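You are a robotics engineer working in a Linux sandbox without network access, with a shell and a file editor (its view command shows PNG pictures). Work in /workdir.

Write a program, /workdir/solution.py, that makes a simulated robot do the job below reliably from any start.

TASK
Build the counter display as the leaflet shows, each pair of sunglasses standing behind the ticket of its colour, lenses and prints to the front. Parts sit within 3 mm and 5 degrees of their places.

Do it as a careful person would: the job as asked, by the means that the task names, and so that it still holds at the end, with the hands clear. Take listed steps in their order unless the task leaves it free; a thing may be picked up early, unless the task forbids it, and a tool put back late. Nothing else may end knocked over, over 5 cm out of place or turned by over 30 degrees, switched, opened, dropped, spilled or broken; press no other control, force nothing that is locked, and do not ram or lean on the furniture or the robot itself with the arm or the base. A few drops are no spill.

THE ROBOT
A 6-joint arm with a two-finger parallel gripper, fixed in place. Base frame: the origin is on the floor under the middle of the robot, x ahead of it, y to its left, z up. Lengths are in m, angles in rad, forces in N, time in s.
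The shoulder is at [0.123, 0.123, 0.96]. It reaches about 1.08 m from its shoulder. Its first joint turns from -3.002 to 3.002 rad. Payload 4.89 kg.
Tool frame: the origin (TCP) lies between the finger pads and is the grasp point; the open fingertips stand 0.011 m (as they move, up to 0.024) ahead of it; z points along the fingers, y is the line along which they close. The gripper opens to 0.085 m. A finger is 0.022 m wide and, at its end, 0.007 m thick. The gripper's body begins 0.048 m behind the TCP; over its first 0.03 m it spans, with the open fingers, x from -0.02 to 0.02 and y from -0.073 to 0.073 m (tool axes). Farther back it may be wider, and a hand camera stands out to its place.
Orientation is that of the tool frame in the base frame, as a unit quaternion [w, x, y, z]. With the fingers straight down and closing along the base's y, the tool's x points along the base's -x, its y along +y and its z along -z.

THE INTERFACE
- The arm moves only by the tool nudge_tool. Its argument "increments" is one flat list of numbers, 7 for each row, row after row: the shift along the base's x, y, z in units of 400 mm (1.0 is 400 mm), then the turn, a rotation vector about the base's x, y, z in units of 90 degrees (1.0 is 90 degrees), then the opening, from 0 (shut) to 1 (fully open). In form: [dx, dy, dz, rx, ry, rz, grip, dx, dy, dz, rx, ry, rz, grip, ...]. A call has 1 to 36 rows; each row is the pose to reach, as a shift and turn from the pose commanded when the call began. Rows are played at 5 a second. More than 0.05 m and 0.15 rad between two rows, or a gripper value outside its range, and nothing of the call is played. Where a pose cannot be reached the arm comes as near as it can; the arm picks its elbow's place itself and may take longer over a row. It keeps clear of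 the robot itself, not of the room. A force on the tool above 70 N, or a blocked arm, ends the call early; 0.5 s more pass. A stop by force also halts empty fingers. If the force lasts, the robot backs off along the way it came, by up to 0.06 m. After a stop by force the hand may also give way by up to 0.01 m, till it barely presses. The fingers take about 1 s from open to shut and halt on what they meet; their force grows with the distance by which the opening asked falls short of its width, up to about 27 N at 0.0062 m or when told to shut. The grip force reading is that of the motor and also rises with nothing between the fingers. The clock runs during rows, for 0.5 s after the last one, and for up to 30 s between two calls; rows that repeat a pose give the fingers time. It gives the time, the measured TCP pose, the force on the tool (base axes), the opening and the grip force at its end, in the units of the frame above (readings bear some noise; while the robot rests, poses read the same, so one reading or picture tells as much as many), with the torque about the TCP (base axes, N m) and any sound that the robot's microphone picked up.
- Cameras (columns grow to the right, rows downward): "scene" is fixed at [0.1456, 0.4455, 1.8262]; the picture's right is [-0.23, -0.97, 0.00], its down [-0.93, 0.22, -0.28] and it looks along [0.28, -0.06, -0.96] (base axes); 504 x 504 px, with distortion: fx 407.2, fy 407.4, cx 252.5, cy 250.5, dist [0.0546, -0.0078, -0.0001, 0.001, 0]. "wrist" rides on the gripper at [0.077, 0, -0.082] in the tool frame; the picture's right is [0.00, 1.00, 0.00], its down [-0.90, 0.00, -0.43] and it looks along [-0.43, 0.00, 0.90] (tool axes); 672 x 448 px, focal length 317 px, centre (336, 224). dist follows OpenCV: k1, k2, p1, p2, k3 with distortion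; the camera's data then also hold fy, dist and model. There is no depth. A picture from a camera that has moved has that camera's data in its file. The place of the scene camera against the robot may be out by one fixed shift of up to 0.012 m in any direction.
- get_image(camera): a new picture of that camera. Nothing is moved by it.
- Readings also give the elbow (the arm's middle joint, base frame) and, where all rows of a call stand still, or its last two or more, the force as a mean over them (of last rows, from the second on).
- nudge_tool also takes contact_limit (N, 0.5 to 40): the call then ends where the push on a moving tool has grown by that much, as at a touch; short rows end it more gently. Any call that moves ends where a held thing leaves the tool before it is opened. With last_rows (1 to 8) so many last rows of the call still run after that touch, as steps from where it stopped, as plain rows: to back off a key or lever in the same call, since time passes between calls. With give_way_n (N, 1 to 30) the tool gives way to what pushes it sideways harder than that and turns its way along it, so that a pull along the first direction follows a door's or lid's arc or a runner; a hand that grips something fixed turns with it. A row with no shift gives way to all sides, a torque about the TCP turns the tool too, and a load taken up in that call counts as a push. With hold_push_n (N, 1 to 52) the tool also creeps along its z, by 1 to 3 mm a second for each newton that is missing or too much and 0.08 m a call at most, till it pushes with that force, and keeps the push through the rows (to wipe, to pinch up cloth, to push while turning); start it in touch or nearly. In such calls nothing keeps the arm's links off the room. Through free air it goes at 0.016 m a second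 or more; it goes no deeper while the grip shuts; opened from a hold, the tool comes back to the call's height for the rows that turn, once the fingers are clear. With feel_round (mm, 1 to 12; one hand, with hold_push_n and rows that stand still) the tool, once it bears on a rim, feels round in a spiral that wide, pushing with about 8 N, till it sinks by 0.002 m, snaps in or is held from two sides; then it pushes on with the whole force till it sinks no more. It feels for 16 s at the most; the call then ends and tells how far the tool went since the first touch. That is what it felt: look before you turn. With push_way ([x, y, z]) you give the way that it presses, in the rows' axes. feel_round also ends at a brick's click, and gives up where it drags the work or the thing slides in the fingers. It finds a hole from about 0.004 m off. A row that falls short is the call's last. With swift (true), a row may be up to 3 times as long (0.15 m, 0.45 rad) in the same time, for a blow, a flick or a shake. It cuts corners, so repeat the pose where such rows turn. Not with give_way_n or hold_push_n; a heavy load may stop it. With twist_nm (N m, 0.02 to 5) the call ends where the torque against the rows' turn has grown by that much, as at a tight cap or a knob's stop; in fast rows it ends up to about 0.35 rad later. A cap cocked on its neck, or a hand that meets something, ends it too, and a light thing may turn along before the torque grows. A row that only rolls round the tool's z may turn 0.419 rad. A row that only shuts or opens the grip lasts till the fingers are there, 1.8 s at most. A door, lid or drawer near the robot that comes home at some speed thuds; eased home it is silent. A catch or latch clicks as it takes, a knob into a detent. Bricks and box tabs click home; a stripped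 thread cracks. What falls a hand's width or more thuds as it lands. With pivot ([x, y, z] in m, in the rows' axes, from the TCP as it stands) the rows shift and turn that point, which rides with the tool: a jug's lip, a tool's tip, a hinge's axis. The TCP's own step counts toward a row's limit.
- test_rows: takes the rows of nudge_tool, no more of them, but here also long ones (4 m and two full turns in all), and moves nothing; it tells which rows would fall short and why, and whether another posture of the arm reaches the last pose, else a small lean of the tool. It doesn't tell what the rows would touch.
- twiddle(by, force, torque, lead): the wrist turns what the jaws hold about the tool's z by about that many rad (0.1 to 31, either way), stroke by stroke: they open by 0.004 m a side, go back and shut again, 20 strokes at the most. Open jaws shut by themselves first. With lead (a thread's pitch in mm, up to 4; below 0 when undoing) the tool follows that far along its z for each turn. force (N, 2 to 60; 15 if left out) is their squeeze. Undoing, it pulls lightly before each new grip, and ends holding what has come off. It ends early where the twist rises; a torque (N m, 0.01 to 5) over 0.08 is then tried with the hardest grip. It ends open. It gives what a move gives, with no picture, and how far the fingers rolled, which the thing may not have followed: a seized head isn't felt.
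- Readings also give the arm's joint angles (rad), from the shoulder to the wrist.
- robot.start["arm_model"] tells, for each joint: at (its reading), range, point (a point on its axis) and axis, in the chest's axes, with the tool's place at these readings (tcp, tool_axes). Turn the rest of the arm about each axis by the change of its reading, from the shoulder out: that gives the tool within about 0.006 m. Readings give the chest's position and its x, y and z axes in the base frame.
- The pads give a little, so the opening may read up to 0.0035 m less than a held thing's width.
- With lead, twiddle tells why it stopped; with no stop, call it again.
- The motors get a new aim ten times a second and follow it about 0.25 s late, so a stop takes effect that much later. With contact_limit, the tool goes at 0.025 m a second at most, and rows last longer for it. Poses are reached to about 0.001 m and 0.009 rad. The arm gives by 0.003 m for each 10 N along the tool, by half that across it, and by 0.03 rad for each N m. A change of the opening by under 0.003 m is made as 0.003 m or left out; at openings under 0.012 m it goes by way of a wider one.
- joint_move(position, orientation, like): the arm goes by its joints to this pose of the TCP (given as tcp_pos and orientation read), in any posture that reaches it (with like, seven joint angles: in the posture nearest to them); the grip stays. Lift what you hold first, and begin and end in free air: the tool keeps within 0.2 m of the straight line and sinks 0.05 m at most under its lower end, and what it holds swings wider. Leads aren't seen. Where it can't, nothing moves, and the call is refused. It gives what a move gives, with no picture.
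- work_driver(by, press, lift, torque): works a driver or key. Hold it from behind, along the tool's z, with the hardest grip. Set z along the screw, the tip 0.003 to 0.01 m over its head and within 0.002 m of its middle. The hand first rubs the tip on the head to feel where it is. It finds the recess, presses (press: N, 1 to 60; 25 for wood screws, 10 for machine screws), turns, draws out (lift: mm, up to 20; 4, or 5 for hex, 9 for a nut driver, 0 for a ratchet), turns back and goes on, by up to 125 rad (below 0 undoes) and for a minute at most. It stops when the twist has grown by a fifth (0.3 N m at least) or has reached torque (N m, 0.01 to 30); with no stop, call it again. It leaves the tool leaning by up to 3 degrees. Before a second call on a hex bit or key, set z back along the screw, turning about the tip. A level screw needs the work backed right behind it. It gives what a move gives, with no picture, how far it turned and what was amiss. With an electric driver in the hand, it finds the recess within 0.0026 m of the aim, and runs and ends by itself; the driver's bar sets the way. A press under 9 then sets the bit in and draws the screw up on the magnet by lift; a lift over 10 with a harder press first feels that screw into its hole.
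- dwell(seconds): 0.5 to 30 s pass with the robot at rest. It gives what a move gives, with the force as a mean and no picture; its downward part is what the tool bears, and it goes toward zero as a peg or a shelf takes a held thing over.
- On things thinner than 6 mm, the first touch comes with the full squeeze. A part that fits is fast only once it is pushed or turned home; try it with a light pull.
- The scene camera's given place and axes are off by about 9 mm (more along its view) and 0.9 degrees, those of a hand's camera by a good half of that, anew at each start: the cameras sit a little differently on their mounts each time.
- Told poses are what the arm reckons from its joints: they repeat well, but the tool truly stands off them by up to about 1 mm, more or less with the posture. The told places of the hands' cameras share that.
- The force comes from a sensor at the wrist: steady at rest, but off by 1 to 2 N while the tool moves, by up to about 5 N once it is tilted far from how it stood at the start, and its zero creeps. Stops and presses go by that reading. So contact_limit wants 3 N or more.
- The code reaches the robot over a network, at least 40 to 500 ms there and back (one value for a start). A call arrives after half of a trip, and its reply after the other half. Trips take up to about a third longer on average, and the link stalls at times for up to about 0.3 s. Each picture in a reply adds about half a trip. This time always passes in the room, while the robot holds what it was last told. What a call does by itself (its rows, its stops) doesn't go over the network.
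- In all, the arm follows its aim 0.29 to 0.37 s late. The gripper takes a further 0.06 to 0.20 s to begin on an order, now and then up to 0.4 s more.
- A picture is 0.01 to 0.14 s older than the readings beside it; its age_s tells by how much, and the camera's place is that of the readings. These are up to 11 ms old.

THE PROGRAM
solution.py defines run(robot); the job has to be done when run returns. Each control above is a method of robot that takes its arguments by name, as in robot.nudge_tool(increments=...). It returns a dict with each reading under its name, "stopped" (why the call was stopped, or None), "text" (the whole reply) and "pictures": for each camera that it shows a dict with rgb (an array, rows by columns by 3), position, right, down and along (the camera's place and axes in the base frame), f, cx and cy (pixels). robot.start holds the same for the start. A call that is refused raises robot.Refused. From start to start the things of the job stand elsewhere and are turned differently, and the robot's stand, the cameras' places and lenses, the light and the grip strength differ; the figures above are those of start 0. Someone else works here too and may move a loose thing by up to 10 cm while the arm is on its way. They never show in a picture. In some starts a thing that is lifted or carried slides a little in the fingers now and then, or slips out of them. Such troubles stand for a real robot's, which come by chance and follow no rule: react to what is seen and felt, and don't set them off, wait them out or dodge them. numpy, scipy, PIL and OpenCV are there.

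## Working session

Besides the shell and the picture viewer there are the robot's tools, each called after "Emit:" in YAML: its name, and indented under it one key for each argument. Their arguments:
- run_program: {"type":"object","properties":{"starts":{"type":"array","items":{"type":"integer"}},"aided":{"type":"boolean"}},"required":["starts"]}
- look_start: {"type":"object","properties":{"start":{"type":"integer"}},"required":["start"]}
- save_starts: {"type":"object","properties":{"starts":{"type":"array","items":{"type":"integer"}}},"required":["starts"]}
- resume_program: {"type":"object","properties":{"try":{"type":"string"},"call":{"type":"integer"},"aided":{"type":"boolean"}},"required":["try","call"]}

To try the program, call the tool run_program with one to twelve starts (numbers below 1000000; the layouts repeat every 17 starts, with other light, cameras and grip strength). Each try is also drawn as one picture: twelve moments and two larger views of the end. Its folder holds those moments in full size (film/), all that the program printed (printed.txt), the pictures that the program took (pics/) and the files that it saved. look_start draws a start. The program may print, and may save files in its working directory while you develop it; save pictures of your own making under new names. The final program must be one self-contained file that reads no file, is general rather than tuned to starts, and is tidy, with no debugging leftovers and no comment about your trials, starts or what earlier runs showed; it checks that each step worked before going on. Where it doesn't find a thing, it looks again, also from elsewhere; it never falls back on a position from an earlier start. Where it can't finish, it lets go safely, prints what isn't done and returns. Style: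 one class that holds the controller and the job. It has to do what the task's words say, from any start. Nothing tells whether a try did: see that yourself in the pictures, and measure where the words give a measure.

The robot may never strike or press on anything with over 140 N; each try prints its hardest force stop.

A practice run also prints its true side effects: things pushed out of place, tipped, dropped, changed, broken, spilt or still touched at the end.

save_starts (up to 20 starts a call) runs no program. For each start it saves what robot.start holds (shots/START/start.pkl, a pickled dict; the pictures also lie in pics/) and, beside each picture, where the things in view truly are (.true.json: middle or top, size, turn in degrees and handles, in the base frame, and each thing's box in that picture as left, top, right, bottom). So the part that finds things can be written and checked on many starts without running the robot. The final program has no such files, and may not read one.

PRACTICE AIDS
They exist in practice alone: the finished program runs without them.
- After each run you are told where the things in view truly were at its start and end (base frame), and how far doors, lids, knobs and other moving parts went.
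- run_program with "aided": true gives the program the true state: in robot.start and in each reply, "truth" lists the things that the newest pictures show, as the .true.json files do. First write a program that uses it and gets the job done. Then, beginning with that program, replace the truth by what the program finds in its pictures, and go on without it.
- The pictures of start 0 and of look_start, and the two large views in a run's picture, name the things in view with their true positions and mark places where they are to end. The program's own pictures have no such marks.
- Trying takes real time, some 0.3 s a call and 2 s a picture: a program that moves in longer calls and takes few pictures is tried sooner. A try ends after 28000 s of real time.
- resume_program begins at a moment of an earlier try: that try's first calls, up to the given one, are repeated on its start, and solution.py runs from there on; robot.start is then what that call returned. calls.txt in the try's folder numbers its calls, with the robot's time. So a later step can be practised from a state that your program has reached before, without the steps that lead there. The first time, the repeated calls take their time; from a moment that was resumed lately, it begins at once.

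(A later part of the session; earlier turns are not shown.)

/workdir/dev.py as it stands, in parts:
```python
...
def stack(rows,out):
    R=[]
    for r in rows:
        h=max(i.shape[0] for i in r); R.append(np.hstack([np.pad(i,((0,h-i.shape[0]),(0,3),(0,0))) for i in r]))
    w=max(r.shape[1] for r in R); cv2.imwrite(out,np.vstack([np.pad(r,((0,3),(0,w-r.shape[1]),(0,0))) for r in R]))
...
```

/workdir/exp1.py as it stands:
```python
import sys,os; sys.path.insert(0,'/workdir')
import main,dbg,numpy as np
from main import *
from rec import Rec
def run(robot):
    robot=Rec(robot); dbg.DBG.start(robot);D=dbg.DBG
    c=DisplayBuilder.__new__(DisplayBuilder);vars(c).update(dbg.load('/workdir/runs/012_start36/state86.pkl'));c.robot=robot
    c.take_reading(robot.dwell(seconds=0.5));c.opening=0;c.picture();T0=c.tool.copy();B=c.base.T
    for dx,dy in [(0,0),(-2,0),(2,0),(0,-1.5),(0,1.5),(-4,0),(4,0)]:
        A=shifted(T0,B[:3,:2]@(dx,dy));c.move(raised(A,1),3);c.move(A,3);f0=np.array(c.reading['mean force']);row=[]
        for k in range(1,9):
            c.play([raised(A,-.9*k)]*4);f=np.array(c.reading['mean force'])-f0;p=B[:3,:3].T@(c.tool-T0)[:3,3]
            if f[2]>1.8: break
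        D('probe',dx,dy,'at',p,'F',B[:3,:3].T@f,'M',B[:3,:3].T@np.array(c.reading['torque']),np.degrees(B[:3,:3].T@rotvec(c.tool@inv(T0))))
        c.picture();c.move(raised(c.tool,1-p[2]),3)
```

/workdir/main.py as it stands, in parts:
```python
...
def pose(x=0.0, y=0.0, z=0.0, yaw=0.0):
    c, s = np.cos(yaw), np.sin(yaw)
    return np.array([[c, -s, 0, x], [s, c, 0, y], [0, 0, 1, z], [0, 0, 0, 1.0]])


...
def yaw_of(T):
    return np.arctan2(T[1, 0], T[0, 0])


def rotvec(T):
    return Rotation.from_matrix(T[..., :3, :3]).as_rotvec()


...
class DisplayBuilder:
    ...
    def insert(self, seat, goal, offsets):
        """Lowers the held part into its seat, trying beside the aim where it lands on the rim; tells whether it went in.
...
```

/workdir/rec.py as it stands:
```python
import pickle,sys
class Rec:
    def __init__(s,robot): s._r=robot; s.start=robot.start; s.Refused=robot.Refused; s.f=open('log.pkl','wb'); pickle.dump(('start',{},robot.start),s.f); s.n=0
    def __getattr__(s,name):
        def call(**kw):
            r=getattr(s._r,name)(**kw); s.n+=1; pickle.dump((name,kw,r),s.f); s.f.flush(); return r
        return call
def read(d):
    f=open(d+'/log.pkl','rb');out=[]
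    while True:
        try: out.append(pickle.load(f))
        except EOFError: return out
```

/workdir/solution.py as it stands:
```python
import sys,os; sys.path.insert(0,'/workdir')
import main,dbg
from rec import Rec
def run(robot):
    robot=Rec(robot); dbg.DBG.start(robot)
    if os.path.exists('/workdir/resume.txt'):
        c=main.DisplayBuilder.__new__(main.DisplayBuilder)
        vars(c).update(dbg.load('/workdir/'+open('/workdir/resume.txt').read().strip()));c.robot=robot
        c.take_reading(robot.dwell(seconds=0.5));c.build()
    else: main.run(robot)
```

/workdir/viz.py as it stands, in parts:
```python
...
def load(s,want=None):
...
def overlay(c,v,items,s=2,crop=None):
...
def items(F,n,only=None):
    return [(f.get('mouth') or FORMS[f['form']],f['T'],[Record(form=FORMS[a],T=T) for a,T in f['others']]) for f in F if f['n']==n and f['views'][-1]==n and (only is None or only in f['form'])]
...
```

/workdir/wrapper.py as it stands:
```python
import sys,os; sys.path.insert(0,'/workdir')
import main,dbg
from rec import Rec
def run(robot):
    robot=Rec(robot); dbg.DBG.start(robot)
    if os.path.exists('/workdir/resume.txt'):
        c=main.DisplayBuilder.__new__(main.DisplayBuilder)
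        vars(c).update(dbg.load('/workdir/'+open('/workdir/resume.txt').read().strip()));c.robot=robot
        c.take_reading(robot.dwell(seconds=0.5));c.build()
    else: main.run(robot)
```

```bash
cd /workdir && sed -i 's/for dx,dy in .*/for dx,dy in [(0,3),(0,-3.5),(-6,0),(-8,0),(-10,0)]:/' exp1.py && cp exp1.py solution.py; python3 - <<'E'
import sys;sys.path.insert(0,'/workdir')
from viz import *
c,V,F,L=load('runs/012_start36',{88,90,94,96,98})
ims=[overlay(c,V[n],[i for i in items(F,n) if i[0].name=='mirror'],2)[:,450:850] for n in (88,90,94,96)]
stack([ims],'v/a.png')
for f in F:
    if f['form']=='mirror' and f['n']<99: print(f['n'],f['T'][:3,3],np.degrees(rotvec(pose(yaw=-yaw_of(f['T']))@f['T'])),np.degrees(yaw_of(f['T'])),f['good'])
E
```

```text
35 [279.4  958.51 744.95] [-2.19  0.06  0.  ] 44.659418950281776 0.5902777777777778
88 [278.56 957.81 743.95] [-2.44  0.04  0.  ] 44.631954281719615 0.6918604651162791
90 [278.33 957.31 743.95] [-2.5   0.02  0.  ] 44.89040221664579 0.7861271676300579
94 [277.76 958.15 743.96] [-2.29  0.18  0.  ] 44.95005297432465 0.9095238095238095
96 [275.38 959.13 791.66] [-2.34  0.17  0.  ] 44.93219386272159 0.8666666666666667
98 [578.37 652.02 917.74] [-0.63 -0.32 -0.  ] -39.50803107805793 0.9115646258503401
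```

Emit:
resume_program:
  try: "012_start36"
  call: 102

```text
start 36: the program ran to its end; ended at 275 s after 45 calls; force stops 0; side effects: show mirror is still touched; picture: runs/014_start36/film.png
truly, at the start (base frame, m): display base middle [0.573, 0.646, 0.751], turned -40.0 degrees; short post middle [0.87, 0.245, 0.763], turned -169.0 degrees; display cradle middle [0.149, 0.735, 0.751], turned -44.0 degrees; blue ticket middle [0.396, 0.455, 0.757], turned -38.0 degrees; blue sunglasses middle [0.737, 0.419, 0.764], turned -48.0 degrees; short post middle [0.823, 0.164, 0.763], turned -64.0 degrees; display cradle middle [0.26, 0.738, 0.751], turned -38.0 degrees; yellow ticket middle [0.348, 0.491, 0.757], turned -38.0 degrees; yellow sunglasses middle [0.824, 0.503, 0.764], turned -51.0 degrees; tall post middle [0.768, 0.272, 0.794], turned -44.0 degrees; display cradle middle [0.33, 0.826, 0.751], turned -63.0 degrees; pink ticket middle [0.301, 0.528, 0.757], turned -38.0 degrees; pink sunglasses middle [0.577, 0.272, 0.764], turned -75.0 degrees; tall post middle [0.803, 0.308, 0.794], turned -44.0 degrees; display cradle middle [0.428, 0.945, 0.751], turned 35.0 degrees; green ticket middle [0.443, 0.418, 0.757], turned -38.0 degrees
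truly, at the end (base frame, m): display base middle [0.546, 0.614, 0.751], turned -40.0 degrees; short post middle [0.87, 0.245, 0.763], turned -169.0 degrees; display cradle middle [0.149, 0.735, 0.751], turned -44.0 degrees; blue ticket middle [0.396, 0.455, 0.757], turned -38.0 degrees; blue sunglasses middle [0.737, 0.419, 0.764], turned -48.0 degrees; short post middle [0.823, 0.164, 0.763], turned -64.0 degrees; display cradle middle [0.26, 0.738, 0.751], turned -38.0 degrees; yellow ticket middle [0.348, 0.491, 0.757], turned -38.0 degrees; yellow sunglasses middle [0.824, 0.503, 0.764], turned -51.0 degrees; tall post middle [0.768, 0.272, 0.794], turned -44.0 degrees; display cradle middle [0.33, 0.826, 0.751], turned -63.0 degrees; pink ticket middle [0.301, 0.528, 0.757], turned -38.0 degrees; pink sunglasses middle [0.577, 0.272, 0.764], turned -75.0 degrees; tall post middle [0.803, 0.308, 0.794], turned -44.0 degrees; display cradle middle [0.428, 0.945, 0.751], turned 35.0 degrees; green ticket middle [0.443, 0.418, 0.757], turned -38.0 degrees
```

View /workdir/v/a.png

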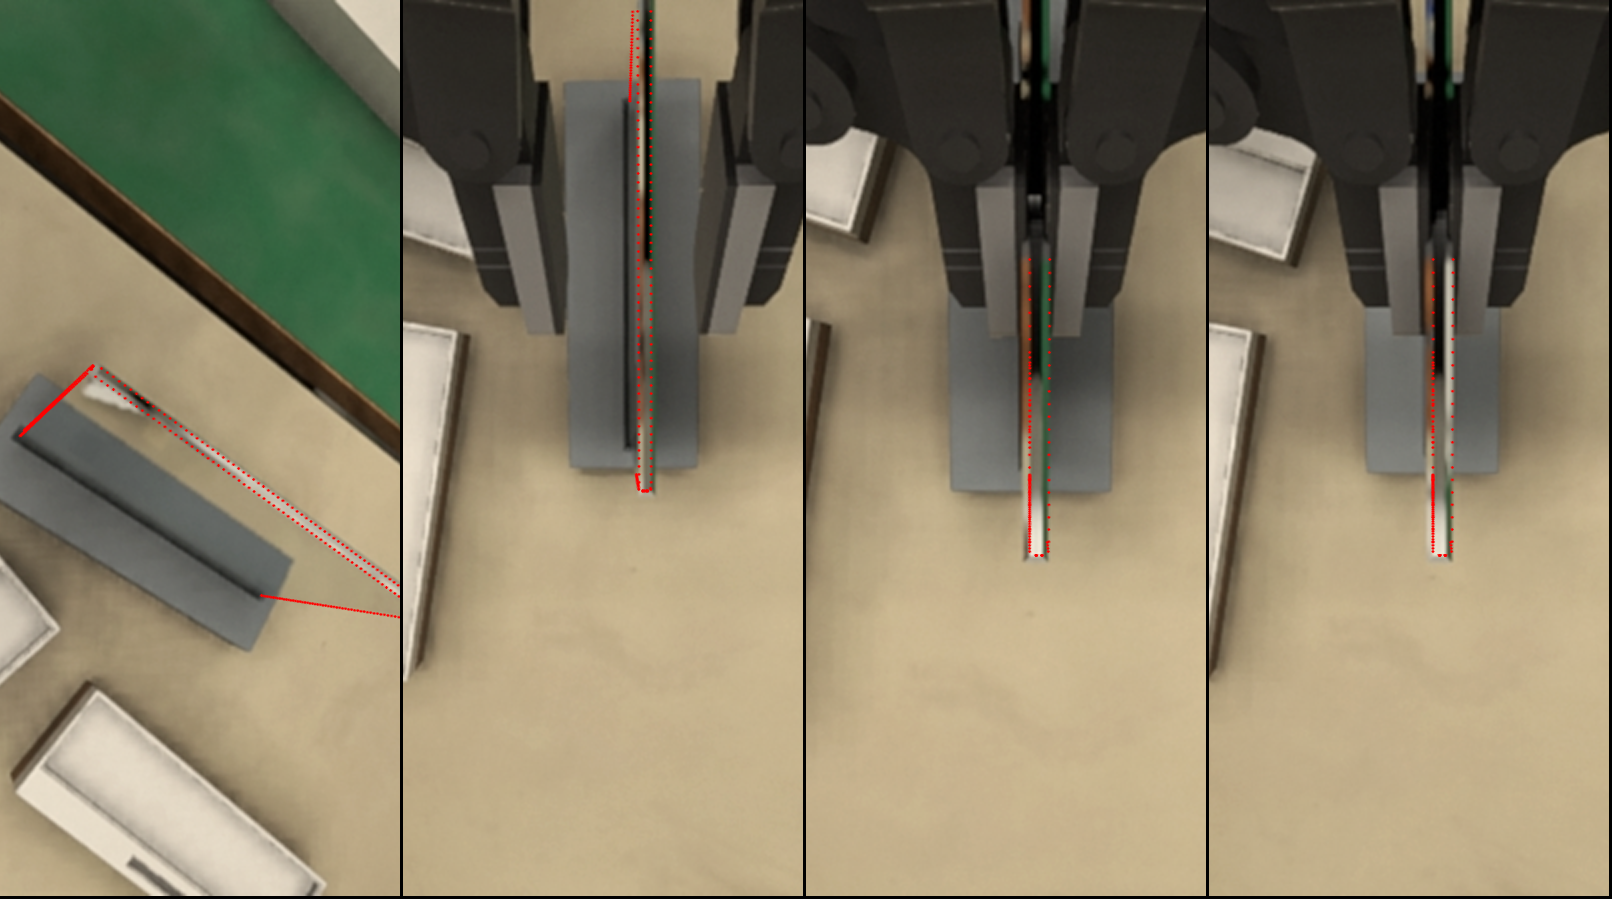

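```bash
cd /workdir && cat runs/014_start36/dbg.txt; cp wrapper.py solution.py
```

```text
#7 probe 0 3 at [-0.24 2.79 -1.40] F [-0.41 0.44 3.00] M [0.12 -0.10 0.06] [0.18 -0.04 0.36]
#15 probe 0 -3.50 at [-0.46 -3.51 -2.60] F [-0.36 -0.03 3.64] M [0.07 -0.11 0.05] [0.10 -0.46 0.29]
#23 probe -6 0 at [-6.56 -0.25 -2.60] F [0.08 0.13 3.14] M [0.13 -0.26 0.10] [0.26 -0.20 -0.15]
#31 probe -8 0 at [-8.89 -0.11 -2.60] F [0.18 0.08 3.25] M [0.15 -0.19 0.06] [-0.30 -0.10 0.33]
#43 probe -10 0 at [-10.3 0.52 -7.40] F [-0.32 -0.15 0.43] M [0.11 -0.00 0.08] [-0.04 -0.42 -0.13]
```

```bash
cd /workdir && ls && cat mk.sh wrapper.py dbg.py lg.sh && wc -l part1.py part2.py part3.py && cat part1.py
```

```text
K1.npy
__pycache__
base1.npy
core.py
dbg.py
dev.py
exp1.py
explore.py
eye1.npy
g1.py
g2.py
g3.py
g4.py
g5.py
g6.py
g_S.pkl
g_items.pkl
g_p.npy
g_p2.npy
h1.py
h2.py
h3.py
h4.py
h5.py
he1.npy
hset.pkl
hset.py
k1.py
lg.sh
m1.py
m2.py
m3.py
m4.py
m5.py
m6.py
m7.py
main.py
main_v1.py
mk.sh
mont.py
off.py
p1.py
p1_v2.py
p1_v3.py
p2.py
p2_v2.py
p2_v3.py
p3_v2.py
p3_v3.py
part1.py
part2.py
part3.py
pics
poses1.pkl
q1.py
rec.py
runs
shots
show.py
solution.py
start0
t1.py
t2.py
t3.py
t4.py
t5.py
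truth.py
v
viz.py
wrapper.py
cat /workdir/part1.py /workdir/part2.py /workdir/part3.py > /workdir/main.py
import sys,os; sys.path.insert(0,'/workdir')
import main,dbg
from rec import Rec
def run(robot):
    robot=Rec(robot); dbg.DBG.start(robot)
    if os.path.exists('/workdir/resume.txt'):
        c=main.DisplayBuilder.__new__(main.DisplayBuilder)
        vars(c).update(dbg.load('/workdir/'+open('/workdir/resume.txt').read().strip()));c.robot=robot
        c.take_reading(robot.dwell(seconds=0.5));c.build()
    else: main.run(robot)
import numpy as np,pickle,time,io
def forms():
    import main
    return {f.name:f for f in vars(main).values() if isinstance(f,main.Record) and hasattr(f,'P')}
def dump(obj,path):
    F={id(f):n for n,f in forms().items()}
    p=pickle.Pickler(open(path,'wb'));p.persistent_id=lambda o:F.get(id(o));p.dump(obj)
def load(path):
    F=forms();u=pickle.Unpickler(open(path,'rb'));u.persistent_load=lambda n:F[n];return u.load()
class D:
    f=None;robot=None;fits=None;echo=False
    def start(s,robot): s.f=open('dbg.txt','w');s.robot=robot;s.fits=open('fits.pkl','wb');s.t=time.time()
    def fmt(s,x):
        if isinstance(x,np.ndarray): return '['+' '.join(s.fmt(v) for v in x)+']'
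        if isinstance(x,(list,tuple)): return '('+' '.join(s.fmt(v) for v in x)+')'
        if isinstance(x,(float,np.floating)): return ('%.2f'%x if abs(x)<10 else '%.1f'%x)
        return str(x)
    def __call__(s,*a):
        t='#%d '%(s.robot.n if s.robot else 0)+' '.join(s.fmt(x) for x in a)
        if s.f: s.f.write(t+'\n');s.f.flush()
        if s.echo: print(t)
    def move(s,c,goal,options):
        r=c.reading
        snd=[l[:90] for l in r['text'].split('\n') if 'reach' in l or 'sound' in l or 'heard' in l]
        if r['stopped'] or snd: s('  move',str(r['stopped'])[:60],c.tool[:3,3]-goal[:3,3],'gap',c.gap,'F',c.force,snd)
    def view(s,c,v): v.n=s.robot.n if s.robot else 0
    def state(s,c):
        if s.f:
            dump({k:v for k,v in vars(c).items() if k not in('robot','reading')},'state%d.pkl'%s.robot.n);pickle.dump(dict(cast=c.cast),open('state.pkl','wb'))
    def fit(s,c,form,res,views,others):
        if s.fits: pickle.dump(dict(n=s.robot.n,form=form.name,T=res.T,good=res.good,count=res.count,eye=c.eye,views=[v.n for v in views],others=[(o.form.name,o.T) for o in others],mouth=form if form.name=='mouth' else None),s.fits);s.fits.flush()
DBG=D()
# lg.sh run_start [from]
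grep -v -E "travel (None|0|30) |stock|rack |plan " runs/$1/dbg.txt | sed -e 's/stopped in row \([0-9]*\): the force on the tool changed by as much[ a]*/touch@\1 /' | awk -v a=${2:-0} -v b=${3:-9999} '{n=substr($1,2)+0; if(n>=a&&n<=b) print}' | cut -c1-170
  363 part1.py
  429 part2.py
  593 part3.py
 1385 total
"""Builds the sunglasses counter display that the leaflet shows.

All lengths are in mm and all poses are 4 x 4 matrices in the robot's base frame.
A part's own frame has x to the right, y to the back and z up from its underside.

The hand camera is calibrated on the display's base. Each part is found by its colour and then
fitted by its edges. A grasp is chosen that is free and within reach both where the part lies and
where it goes. Over its seat, part and seat are measured in one picture; the part is then lowered
by feel, let go and looked at again.
"""
import itertools
from types import SimpleNamespace

import cv2
import numpy as np
from scipy.optimize import least_squares, minimize
from scipy.spatial.transform import Rotation
from dbg import DBG

DEG = np.pi / 180


class Record(SimpleNamespace):
    """Named fields, compared by identity."""
    __eq__, __ne__, __hash__ = object.__eq__, object.__ne__, object.__hash__


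class Setback(Exception):
    """A step did not work."""


# ---------------------------------------------------------------- poses

def pose(x=0.0, y=0.0, z=0.0, yaw=0.0):
    c, s = np.cos(yaw), np.sin(yaw)
    return np.array([[c, -s, 0, x], [s, c, 0, y], [0, 0, 1, z], [0, 0, 0, 1.0]])


def twist(v):
    """The pose of a shift v[:3] and a rotation vector v[3:]; also for rows of them."""
    v = np.asarray(v, float)
    T = np.zeros(v.shape[:-1] + (4, 4))
    T[..., :3, :3] = Rotation.from_rotvec(v[..., 3:6]).as_matrix()
    T[..., :3, 3] = v[..., :3]
    T[..., 3, 3] = 1
    return T


def turn(axis, angle):
    return twist(np.r_[0, 0, 0, np.eye(3)["xyz".index(axis)] * angle])


def inv(T):
    return np.linalg.inv(T)


def apply(T, P):
    return np.asarray(P, float) @ T[:3, :3].T + T[:3, 3]


def yaw_of(T):
    return np.arctan2(T[1, 0], T[0, 0])


def rotvec(T):
    return Rotation.from_matrix(T[..., :3, :3]).as_rotvec()


def shifted(T, d):
    U = T.copy()
    U[:3, 3] += d
    return U


def raised(T, dz):
    return shifted(T, (0, 0, dz))


def apart(A, B):
    return np.linalg.norm(A[..., :3, 3] - B[..., :3, 3], axis=-1)


def angle(A, B):
    return np.linalg.norm(rotvec(A @ inv(B)), axis=-1)


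DOWN = np.diag([-1.0, 1, -1, 1])
MOUNT = pose(77, 0, -81.7, 90 * DEG) @ turn("x", -25.5 * DEG)
TABLE_GUESS = 740.0


# ---------------------------------------------------------------- shapes

def block(w, d, z0, z1, x=0.0, y=0.0):
    return [[x - w / 2, y - d / 2, z0], [x + w / 2, y + d / 2, z1]]


def rim(w, d, z, x=0.0, y=0.0):
    c = [(x + a * w / 2, y + b * d / 2, z) for a, b in ((-1, -1), (1, -1), (1, 1), (-1, 1))]
    return [(c[i], c[(i + 1) % 4]) for i in range(4)]


def corners(w, d, z0, z1):
    return [((a * w / 2, b * d / 2, z0), (a * w / 2, b * d / 2, z1)) for a in (-1, 1) for b in (-1, 1)]


def cuboid(w, d, h):
    return rim(w, d, 0) + rim(w, d, h) + corners(w, d, 0, h)


def shape(name, lines, boxes, step, **more):
    """Points, directions and radii along a thing's edges and round bars, the boxes that it fills, and how it is handled.

    tone, bar, level: its material, and its outline (length, width, free margin) from above at that height.
    turns: in how many ways it fits its seat. sided: its outline tells front from back.
    lettering: half width, bottom and top of the print on its front.
    grips: (yaw of the jaws, x, y, z of the pads' middle, how far the fingertips pass that point).
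    """
    points, directions = [], []
    for line in lines:
        a, b = (np.r_[end, 0.0][:4] for end in line)
        length = np.linalg.norm((b - a)[:3])
        n = max(1, round(length / step))
        inset = 0 if a[3] else min(1.2 / length, 0.2)
        points.append(a + (b - a) * (inset + (1 - 2 * inset) * (np.arange(n)[:, None] + 0.5) / n))
        directions.append(np.tile((b - a)[:3] / length, (n, 1)))
    points, boxes = np.vstack(points), np.array(boxes, float)
    return Record(**dict(dict(tone=None, turns=1, sided=False, lettering=None, screens=boxes), **more), name=name, boxes=boxes,
                  P=points[:, :3], R=points[:, 3], D=np.vstack(directions), size=boxes[:, 1].max(0) - boxes[:, 0].min(0))


def outline(form, eye):
    """Points and directions along a shape's edges; those of its round bars depend on the eye's place."""
    if not form.R.any():
        return form.P, form.D
    rays = form.P - eye
    across = np.cross(form.D, rays)
    across *= (form.R / np.linalg.norm(across, axis=1))[:, None]
    P = np.vstack([rays + across, rays - across])
    passing = (rays ** 2).sum(1) - (P @ rays.T) ** 2 / (P ** 2).sum(1)[:, None]
    free = (passing > np.maximum(form.R - 0.4, 0) ** 2 - 1e-3).all(1)
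    return P[free] + eye, np.vstack([form.D, form.D])[free]


def mouth(*rims):
    """The rims of holes, as a shape that hides nothing."""
    return shape("mouth", [line for lines in rims for line in lines], [block(1, 1, -2, -1)], 0.8)


def post(name, height):
    lines = cuboid(16, 16, height) + rim(10, 10, height + 8.6) + corners(10, 10, height, height + 8.6)
    return shape(name, lines, [block(16, 16, 0, height), block(10, 10, height, height + 8.6)], 1.5,
                 tone="metal", bar=(15, 15, 8), level=height + 4, turns=4,
                 grips=[(yaw, 0, 0, height - down, 9) for yaw in (0, 90) for down in (11, 6)])


def upright():
    half = [(-9, -6), (9, -6), (9, -3.3), (3.5, -3.3), (3.5, 3.3), (9, 3.3)]
    top = [(s * x, s * y, 166) for s in (1, -1) for x, y in half]
    lines = list(zip(top, top[1:] + top[:1])) * 2 + rim(20, 14, 164.9) + rim(20, 14, 0) * 2 + corners(20, 14, 0, 164.9)
    boxes = [block(20, 3.4, 0, 166, 0, s * 5.3) for s in (-1, 1)] + [block(8, 14, 0, 166)]
    return shape("upright", lines, boxes, 2.0, screens=np.array([block(20, 14, 0, 164.9), block(18, 12, 0, 166)]),
                 tone="metal", bar=(20, 14, 8), level=166, turns=2,
                 grips=[(yaw, 0, 0, 146, 12) for yaw in (0, 90)])


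def sunglasses():
    lens = [(7.8, 34, 3.2), (13.2, 42, 3.1), (23.5, 44.4, 3.1), (46.3, 44.6, 3.1), (57, 42, 3), (60.4, 32.6, 3.1), (59.4, 20, 2.9),
            (55.6, 8.5, 2.3), (47, 3, 2.1), (35, 2, 2), (24.5, 3, 2.1), (15.6, 10, 2.4), (11, 20, 2.4), (7.8, 34, 3.2)]
    brow = [(12, 37.2, 3.3), (22, 40.5, 3.3), (35, 41.2, 3.3), (48, 40.3, 3.3), (57, 37.3, 3.3)]
    bridge = [(0, 33, 2.1), (8, 31.3, 2.1)]
    temples = [[(-64, 1.8, 33.5), (25, 10.1, 33.5), (43.6, 10.7, 26.5), (57.7, 11.2, 16), (69.7, 11.3, 5.5)],
               [(64, 1.8, 33.5), (-25, 3, 33.5), (-45, 2.6, 27.5), (-57.3, 2.4, 16), (-69.8, 2, 5.5)]]
    chains = [[(s * x, -10.2, z, r) for x, z, r in chain] for s in (-1, 1) for chain in (lens, brow, bridge)]
    chains += [[(*point, 1.8) for point in temple] for temple in temples]
    ends = [(w, d, h, s * x, y, z) for s in (-1, 1)
            for w, d, h, x, y, z in ((7.8, 11.7, 10, 66.2, -7, 29.9), (5, 4.5, 5, 66.5, 1.1, 33.5))]
    lines = [line for chain in chains for line in zip(chain, chain[1:])]
    lines += [np.add(line, end[3:]) for end in ends for line in cuboid(*end[:3])]
    screens = [block(w, d, z, z + h, x, y) for w, d, h, x, y, z in ends] + [block(38, 1, 9, 38, s * 35, -10.2) for s in (-1, 1)]
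    return shape("sunglasses", lines, [block(144, 26, 0, 40), block(126, 6, 0, 47, 0, -10)], 2.0, screens=np.array(screens),
                 sided=True, bar=(140, 20, 12), level=32,
                 grips=[(0, x, 0.04 * x - 1.25, 35, past) for x in (0, -12, 12, -24, 24) for past in (9, 6)])


HOLES = [(x, y, w, d) for s in (-1, 1)
         for x, y, w, d in ((85 * s, -56, 16.6, 16.6), (85 * s, 16, 16.6, 16.6), (75 * s, 74, 20.6, 14.6))]
BASE = shape("base", rim(350, 190, 22) + [e for x, y, w, d in HOLES for e in rim(w, d, 20.8, x, y) * 2],
             [block(350, 190, 0, 20.6)], 3.0, sided=True, tone="wood", bar=(350, 190, 25), level=22)
SLOT = rim(36.6, 3.6, 21.2, 0, -19.5)
CRADLE = shape("cradle", cuboid(162, 51, 22) + rim(162, 51, 12) + rim(156, 33, 20.6, 0, 6) + SLOT * 3,
               [block(162, 51, 0, 20.6)], 2.0, sided=True, tone="white", bar=(162, 51, 8), level=21,
               grips=[(0, x, 0, z, 8) for x in (0, -12, 12, -25, 25, -40, 40) for z in (12, 16)])
HEADER = shape("header", cuboid(196, 26, 36), [block(196, 26, 0, 36)], 2.0, tone="wood", bar=(196, 28, 12), level=30,
               lettering=(75, 12, 24), grips=[(0, 0, 0, z, 11) for z in (20, 26)])
MIRROR = shape("mirror", cuboid(140, 3, 138) + rim(140, 3, 138)[1::2] * 5 + rim(140, 3, 0)[1::2] * 3, [block(140, 3, 0, 138)], 2.0, turns=2,
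               grips=[(0, x, 0, z, 11) for x in (0, -20, 20) for z in (118, 74)])
TICKET = shape("ticket", cuboid(36, 3, 24) + (rim(36, 3, 24)[1::2] + rim(36, 3, 0)[1::2]) * 2, [block(36, 3, 0, 24)], 1.0, bar=(36, 6, 8), level=20,
               lettering=(14, 9.5, 15.5), grips=[(0, 0, 0, 19, past) for past in (7, 4)])
TALL_POST, SHORT_POST, UPRIGHT, GLASSES = post("tall post", 86), post("short post", 36), upright(), sunglasses()
POST_RACK = shape("post rack", cuboid(300, 50, 20), [block(300, 50, 0, 20)], 3.0, tone="slate", bar=(300, 50, 15), level=18)
TICKET_RACK = shape("ticket rack", cuboid(240, 32, 12), [block(240, 32, 0, 12)], 3.0, tone="slate", bar=(240, 32, 12), level=11)
STAND = shape("mirror stand", cuboid(160, 56, 24) + rim(144, 7, 24), [block(160, 56, 0, 24)], 3.0,
              tone="slate", bar=(160, 54, 12), level=20)
RACKS = {POST_RACK: [(pose(x, 0, 6, np.pi / 2), (UPRIGHT, TALL_POST, SHORT_POST)) for x in range(-125, 126, 50)],
         TICKET_RACK: [(pose(x, 0, 5), (TICKET,)) for x in (-90, -30, 30, 90)], STAND: [(pose(z=6), (MIRROR,))]}
REST = pose(0, -20, 22)
SHEET = pose(z=45) @ turn("x", 60 * DEG)
PLAN = shape("plan", apply(SHEET, rim(126, 68.4, 0)), [block(126, 1, -2, -1)], 2.0, tone="wood", bar=(126, 70, 12), level=45)
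PLAN_SCALE = 126 / 350
LEAFLET = np.array([block(440, 316, -60, 0, -98, 102)])

# The ranges of tints(), less those of the table, that each material takes.
TONES = {"white": ((-0.16, 0.07), (0.08, 0.36), (-0.22, 9)), "metal": ((-0.2, 0.03), (0.09, 0.36), (-0.5, 9)),
         "slate": ((-0.3, -0.06), (0.13, 0.42), (-1.1, -0.08)), "wood": ((0.13, 0.8), (-0.45, 0.15), (-1.7, 0.1)),
         "pink": ((0.25, 9), (0.2, 9), (-9, 9)), "yellow": ((0, 0.9), (-9, -0.5), (-9, 9)),
         "blue": ((-9, -0.1), (0.5, 9), (-9, 9)), "green": ((-9, -0.3), (-0.9, 0.15), (-9, 9))}
COLOURS = ("pink", "yellow", "blue", "green")

# Where a part is tried, beside its measured seat; the seat is measured anew before each round.
AIMS = [[(0, 0)], [(0, 0), (1.2, 0), (-1.2, 0), (0, 1.2), (0, -1.2)], [(0, 0), (2.4, 0), (-2.4, 0), (0, 2.4), (0, -2.4)],
        [(1.5, 1.5), (-1.5, -1.5), (1.5, -1.5), (-1.5, 1.5), (3.6, 0), (-3.6, 0)]]


def fingertip(gap):
    """How far the fingertips stand ahead of the tool's origin."""
    return np.sqrt(57.5 ** 2 - (gap / 2 - 5.5) ** 2) - 33


def hand_boxes(gap):
    """The boxes that the hand fills: six for the fingers, eight for their links, then palm and camera."""
    h, t = gap / 2, fingertip(gap)
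    swing = 0.58 - np.arcsin((h - 5.5) / 57.5)
    joint, knuckle = np.array([h + 25.5, t - 51]), np.array([30.6, -83.5]) + 31.7 * np.array([np.cos(swing), np.sin(swing)])
    parts = [(h, h + 7.5, 11, t - 38, t), (h + 3, h + 14, 8, t - 38, t - 12), (h + 1, h + 24, 14, t - 50, t - 33)]
    for s in (0, 1 / 3, 2 / 3, 1):
        y, z = joint + s * (knuckle - joint)
        parts.append((min(h + 1, h + 1 + s * (5 - h)), y + 6.5, 20, z - 9, z + 7))
    return np.array([block(2 * w, b - a, z0, z1, 0, s * (a + b) / 2) for a, b, w, z0, z1 in parts for s in (-1, 1)]
                    + [block(80, 80, -200, -76), block(60, 64, -125, -70, 70)])


def hidden(eye, P, boxes, margin):
    """Which of the points lie behind a box, seen from the eye."""
    d = P - eye
    d = np.where(abs(d) < 1e-9, 1e-9, d)[:, None]
    a, b = (boxes[:, 0] - margin - eye) / d, (boxes[:, 1] + margin - eye) / d
    near, far = np.minimum(a, b).max(2), np.maximum(a, b).min(2)
    return ((near < far) & (near < 1) & (far > 0)).any(1)


def solids(T, boxes):
    """The middle poses and half sizes of boxes given in the frames T."""
    frames = np.tile(np.eye(4), (len(boxes), 1, 1))
    frames[:, :3, 3] = boxes.mean(1)
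    return T[..., None, :, :] @ frames, (boxes[:, 1] - boxes[:, 0]) / 2


def gaps(A, a, B, b):
    """The least distance, or a little less, from each of the boxes (A, a) to any of the boxes (B, b)."""
    A, a = A[..., None, :3, :].astype(np.float32), a[..., None, :].astype(np.float32)
    B, b = B[:, :3].astype(np.float32), b.astype(np.float32)
    R = abs(A[..., :3].swapaxes(-1, -2) @ B[..., :3])
    d = (B[..., 3] - A[..., 3])[..., None]
    own = abs((d * A[..., :3]).sum(-2)) - a - (R * b[:, None]).sum(-1)
    other = abs((d * B[..., :3]).sum(-2)) - b - (R * a[..., None]).sum(-2)
    return np.maximum(own, other).max(-1).min(-1)


def thing_at(form, T, colour=None, on=None, **more):
    """A thing of the job; 'on' is the rack or base that carries it, and 'astray' tells that it has to be searched for."""
    return Record(form=form, T=T, colour=colour, on=on, astray=False, **more)


def overlap(form, T, other):
    return gaps(*solids(T, form.boxes), *solids(other.T, other.form.boxes)).min() < -5


# ---------------------------------------------------------------- pictures

def sample(image, uv):
    flat = uv.reshape(-1, 2).astype(np.float32)
    n = len(flat)
    flat = np.vstack([flat, np.zeros((1024 - n % 1024, 2), np.float32)]).reshape(-1, 1024, 2)
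    out = cv2.remap(image, flat, None, cv2.INTER_LINEAR, borderMode=cv2.BORDER_REPLICATE)
    return out.reshape(-1, *image.shape[2:])[:n].reshape(*uv.shape[:-1], *image.shape[2:])


def pixels(view, C):
    """Pixel places of points given in the camera's frame."""
    xy = C[..., :2] / np.maximum(C[..., 2:], 1e-3)
    if view.dist is not None:
        r2 = np.minimum((xy ** 2).sum(-1, keepdims=True), 2.0)
        xy = xy * (1 + view.dist[0] * r2 + view.dist[1] * r2 ** 2)
    return xy * view.f + view.centre


def in_picture(view, uv, border=4):
    h, w = view.rgb.shape[:2]
    return (uv[..., 0] > border) & (uv[..., 0] < w - 1 - border) & (uv[..., 1] > border) & (uv[..., 1] < h - 1 - border)


def tints(rgb):
    """Log ratios of red and of blue to green, and log brightness."""
    log = np.log(rgb + 6)
    return np.stack([log[..., 0] - log[..., 1], log[..., 2] - log[..., 1], log[..., 1]], -1)


def ramp(x, lo, hi):
    return np.clip((x - lo) / (hi - lo), 0, 1)


def edge_offsets(view, uv, normal, reach):
    """How far along its normal the nearest strong edge lies from each point, and its strength."""
    s = np.arange(-reach - 1, reach + 1.01, 0.5)
    line = uv[:, None] + s[:, None] * normal[:, None]
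    along = (normal[:, ::-1] * (1, -1))[:, None]
    profile = sum(sample(view.smooth, line + k * along) for k in (-1.2, 0, 1.2)) / 3
    g = np.linalg.norm(profile[:, 2:] - profile[:, :-2], axis=2) / (profile[:, 1:-1].mean((1, 2))[:, None] + 30)
    s, a, b, c = s[2:-2], g[:, :-2], g[:, 1:-1], g[:, 2:]
    peaks = (b >= a) & (b > c)
    k = np.argmax(peaks * np.sqrt(b) * np.exp(-0.5 * (s / (0.7 * reach)) ** 2), axis=1)
    a, b, c, peak = (m[np.arange(len(k)), k] for m in (a, b, c, peaks))
    return s[k] + 0.25 * (a - c) / np.minimum(a - 2 * b + c, -1e-9) * peak, b * peak


def slopes(view, blur):
    """The picture's structure tensor at that blur, relative to its brightness."""
    if blur not in view.slopes:
        image = cv2.GaussianBlur(view.rgb, (0, 0), blur)
        gain = (max(blur, 1.0) / (image.mean(2, keepdims=True) + 30)).astype(np.float32)
        gx, gy = (cv2.Sobel(image, -1, dx, 1 - dx, ksize=1) * gain / 2 for dx in (1, 0))
        view.slopes[blur] = np.stack([(gx * gx).sum(2), (gx * gy).sum(2), (gy * gy).sum(2)], -1)
    return view.slopes[blur]


def find_bars(evidence, cell, length, width, ring, count):
    """The places (column, row, yaw, score) where a bar of that size best fits a map."""
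    half = int(np.hypot(length / 2 + ring, width / 2 + ring) / cell) + 2
    X, Y = np.meshgrid(*[np.arange(-half, half + 1) * cell] * 2)
    best, best_yaw = np.full(evidence.shape, -9, np.float32), np.zeros(evidence.shape)
    step = min(15 * DEG, 0.6 * width / length, 4 * cell / length)
    for yaw in np.arange(0, np.pi / (2 if length == width else 1), step):
        out = np.maximum(abs(X * np.cos(yaw) + Y * np.sin(yaw)) - length / 2,
                         abs(Y * np.cos(yaw) - X * np.sin(yaw)) - width / 2)
        inside = np.clip(0.5 - out / cell, 0, 1)
        around = np.clip(0.5 - (out - ring) / cell, 0, 1) - inside
        kernel = (inside / inside.sum() - around / around.sum()).astype(np.float32)
        score = cv2.filter2D(evidence, -1, kernel, borderType=cv2.BORDER_CONSTANT)
        best_yaw[score > best] = yaw
        best = np.maximum(best, score)
    found = []
    rows, columns = np.indices(best.shape)
    for _ in range(count):
        row, column = np.unravel_index(np.argmax(best), best.shape)
        yaw = best_yaw[row, column]
        found.append((column, row, yaw, best[row, column]))
        dx, dy = (columns - column) * cell, (rows - row) * cell
        best[(abs(dx * np.cos(yaw) + dy * np.sin(yaw)) < 0.6 * length + 8)
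             & (abs(dy * np.cos(yaw) - dx * np.sin(yaw)) < 0.6 * width + 8)] = -9
    return found
```

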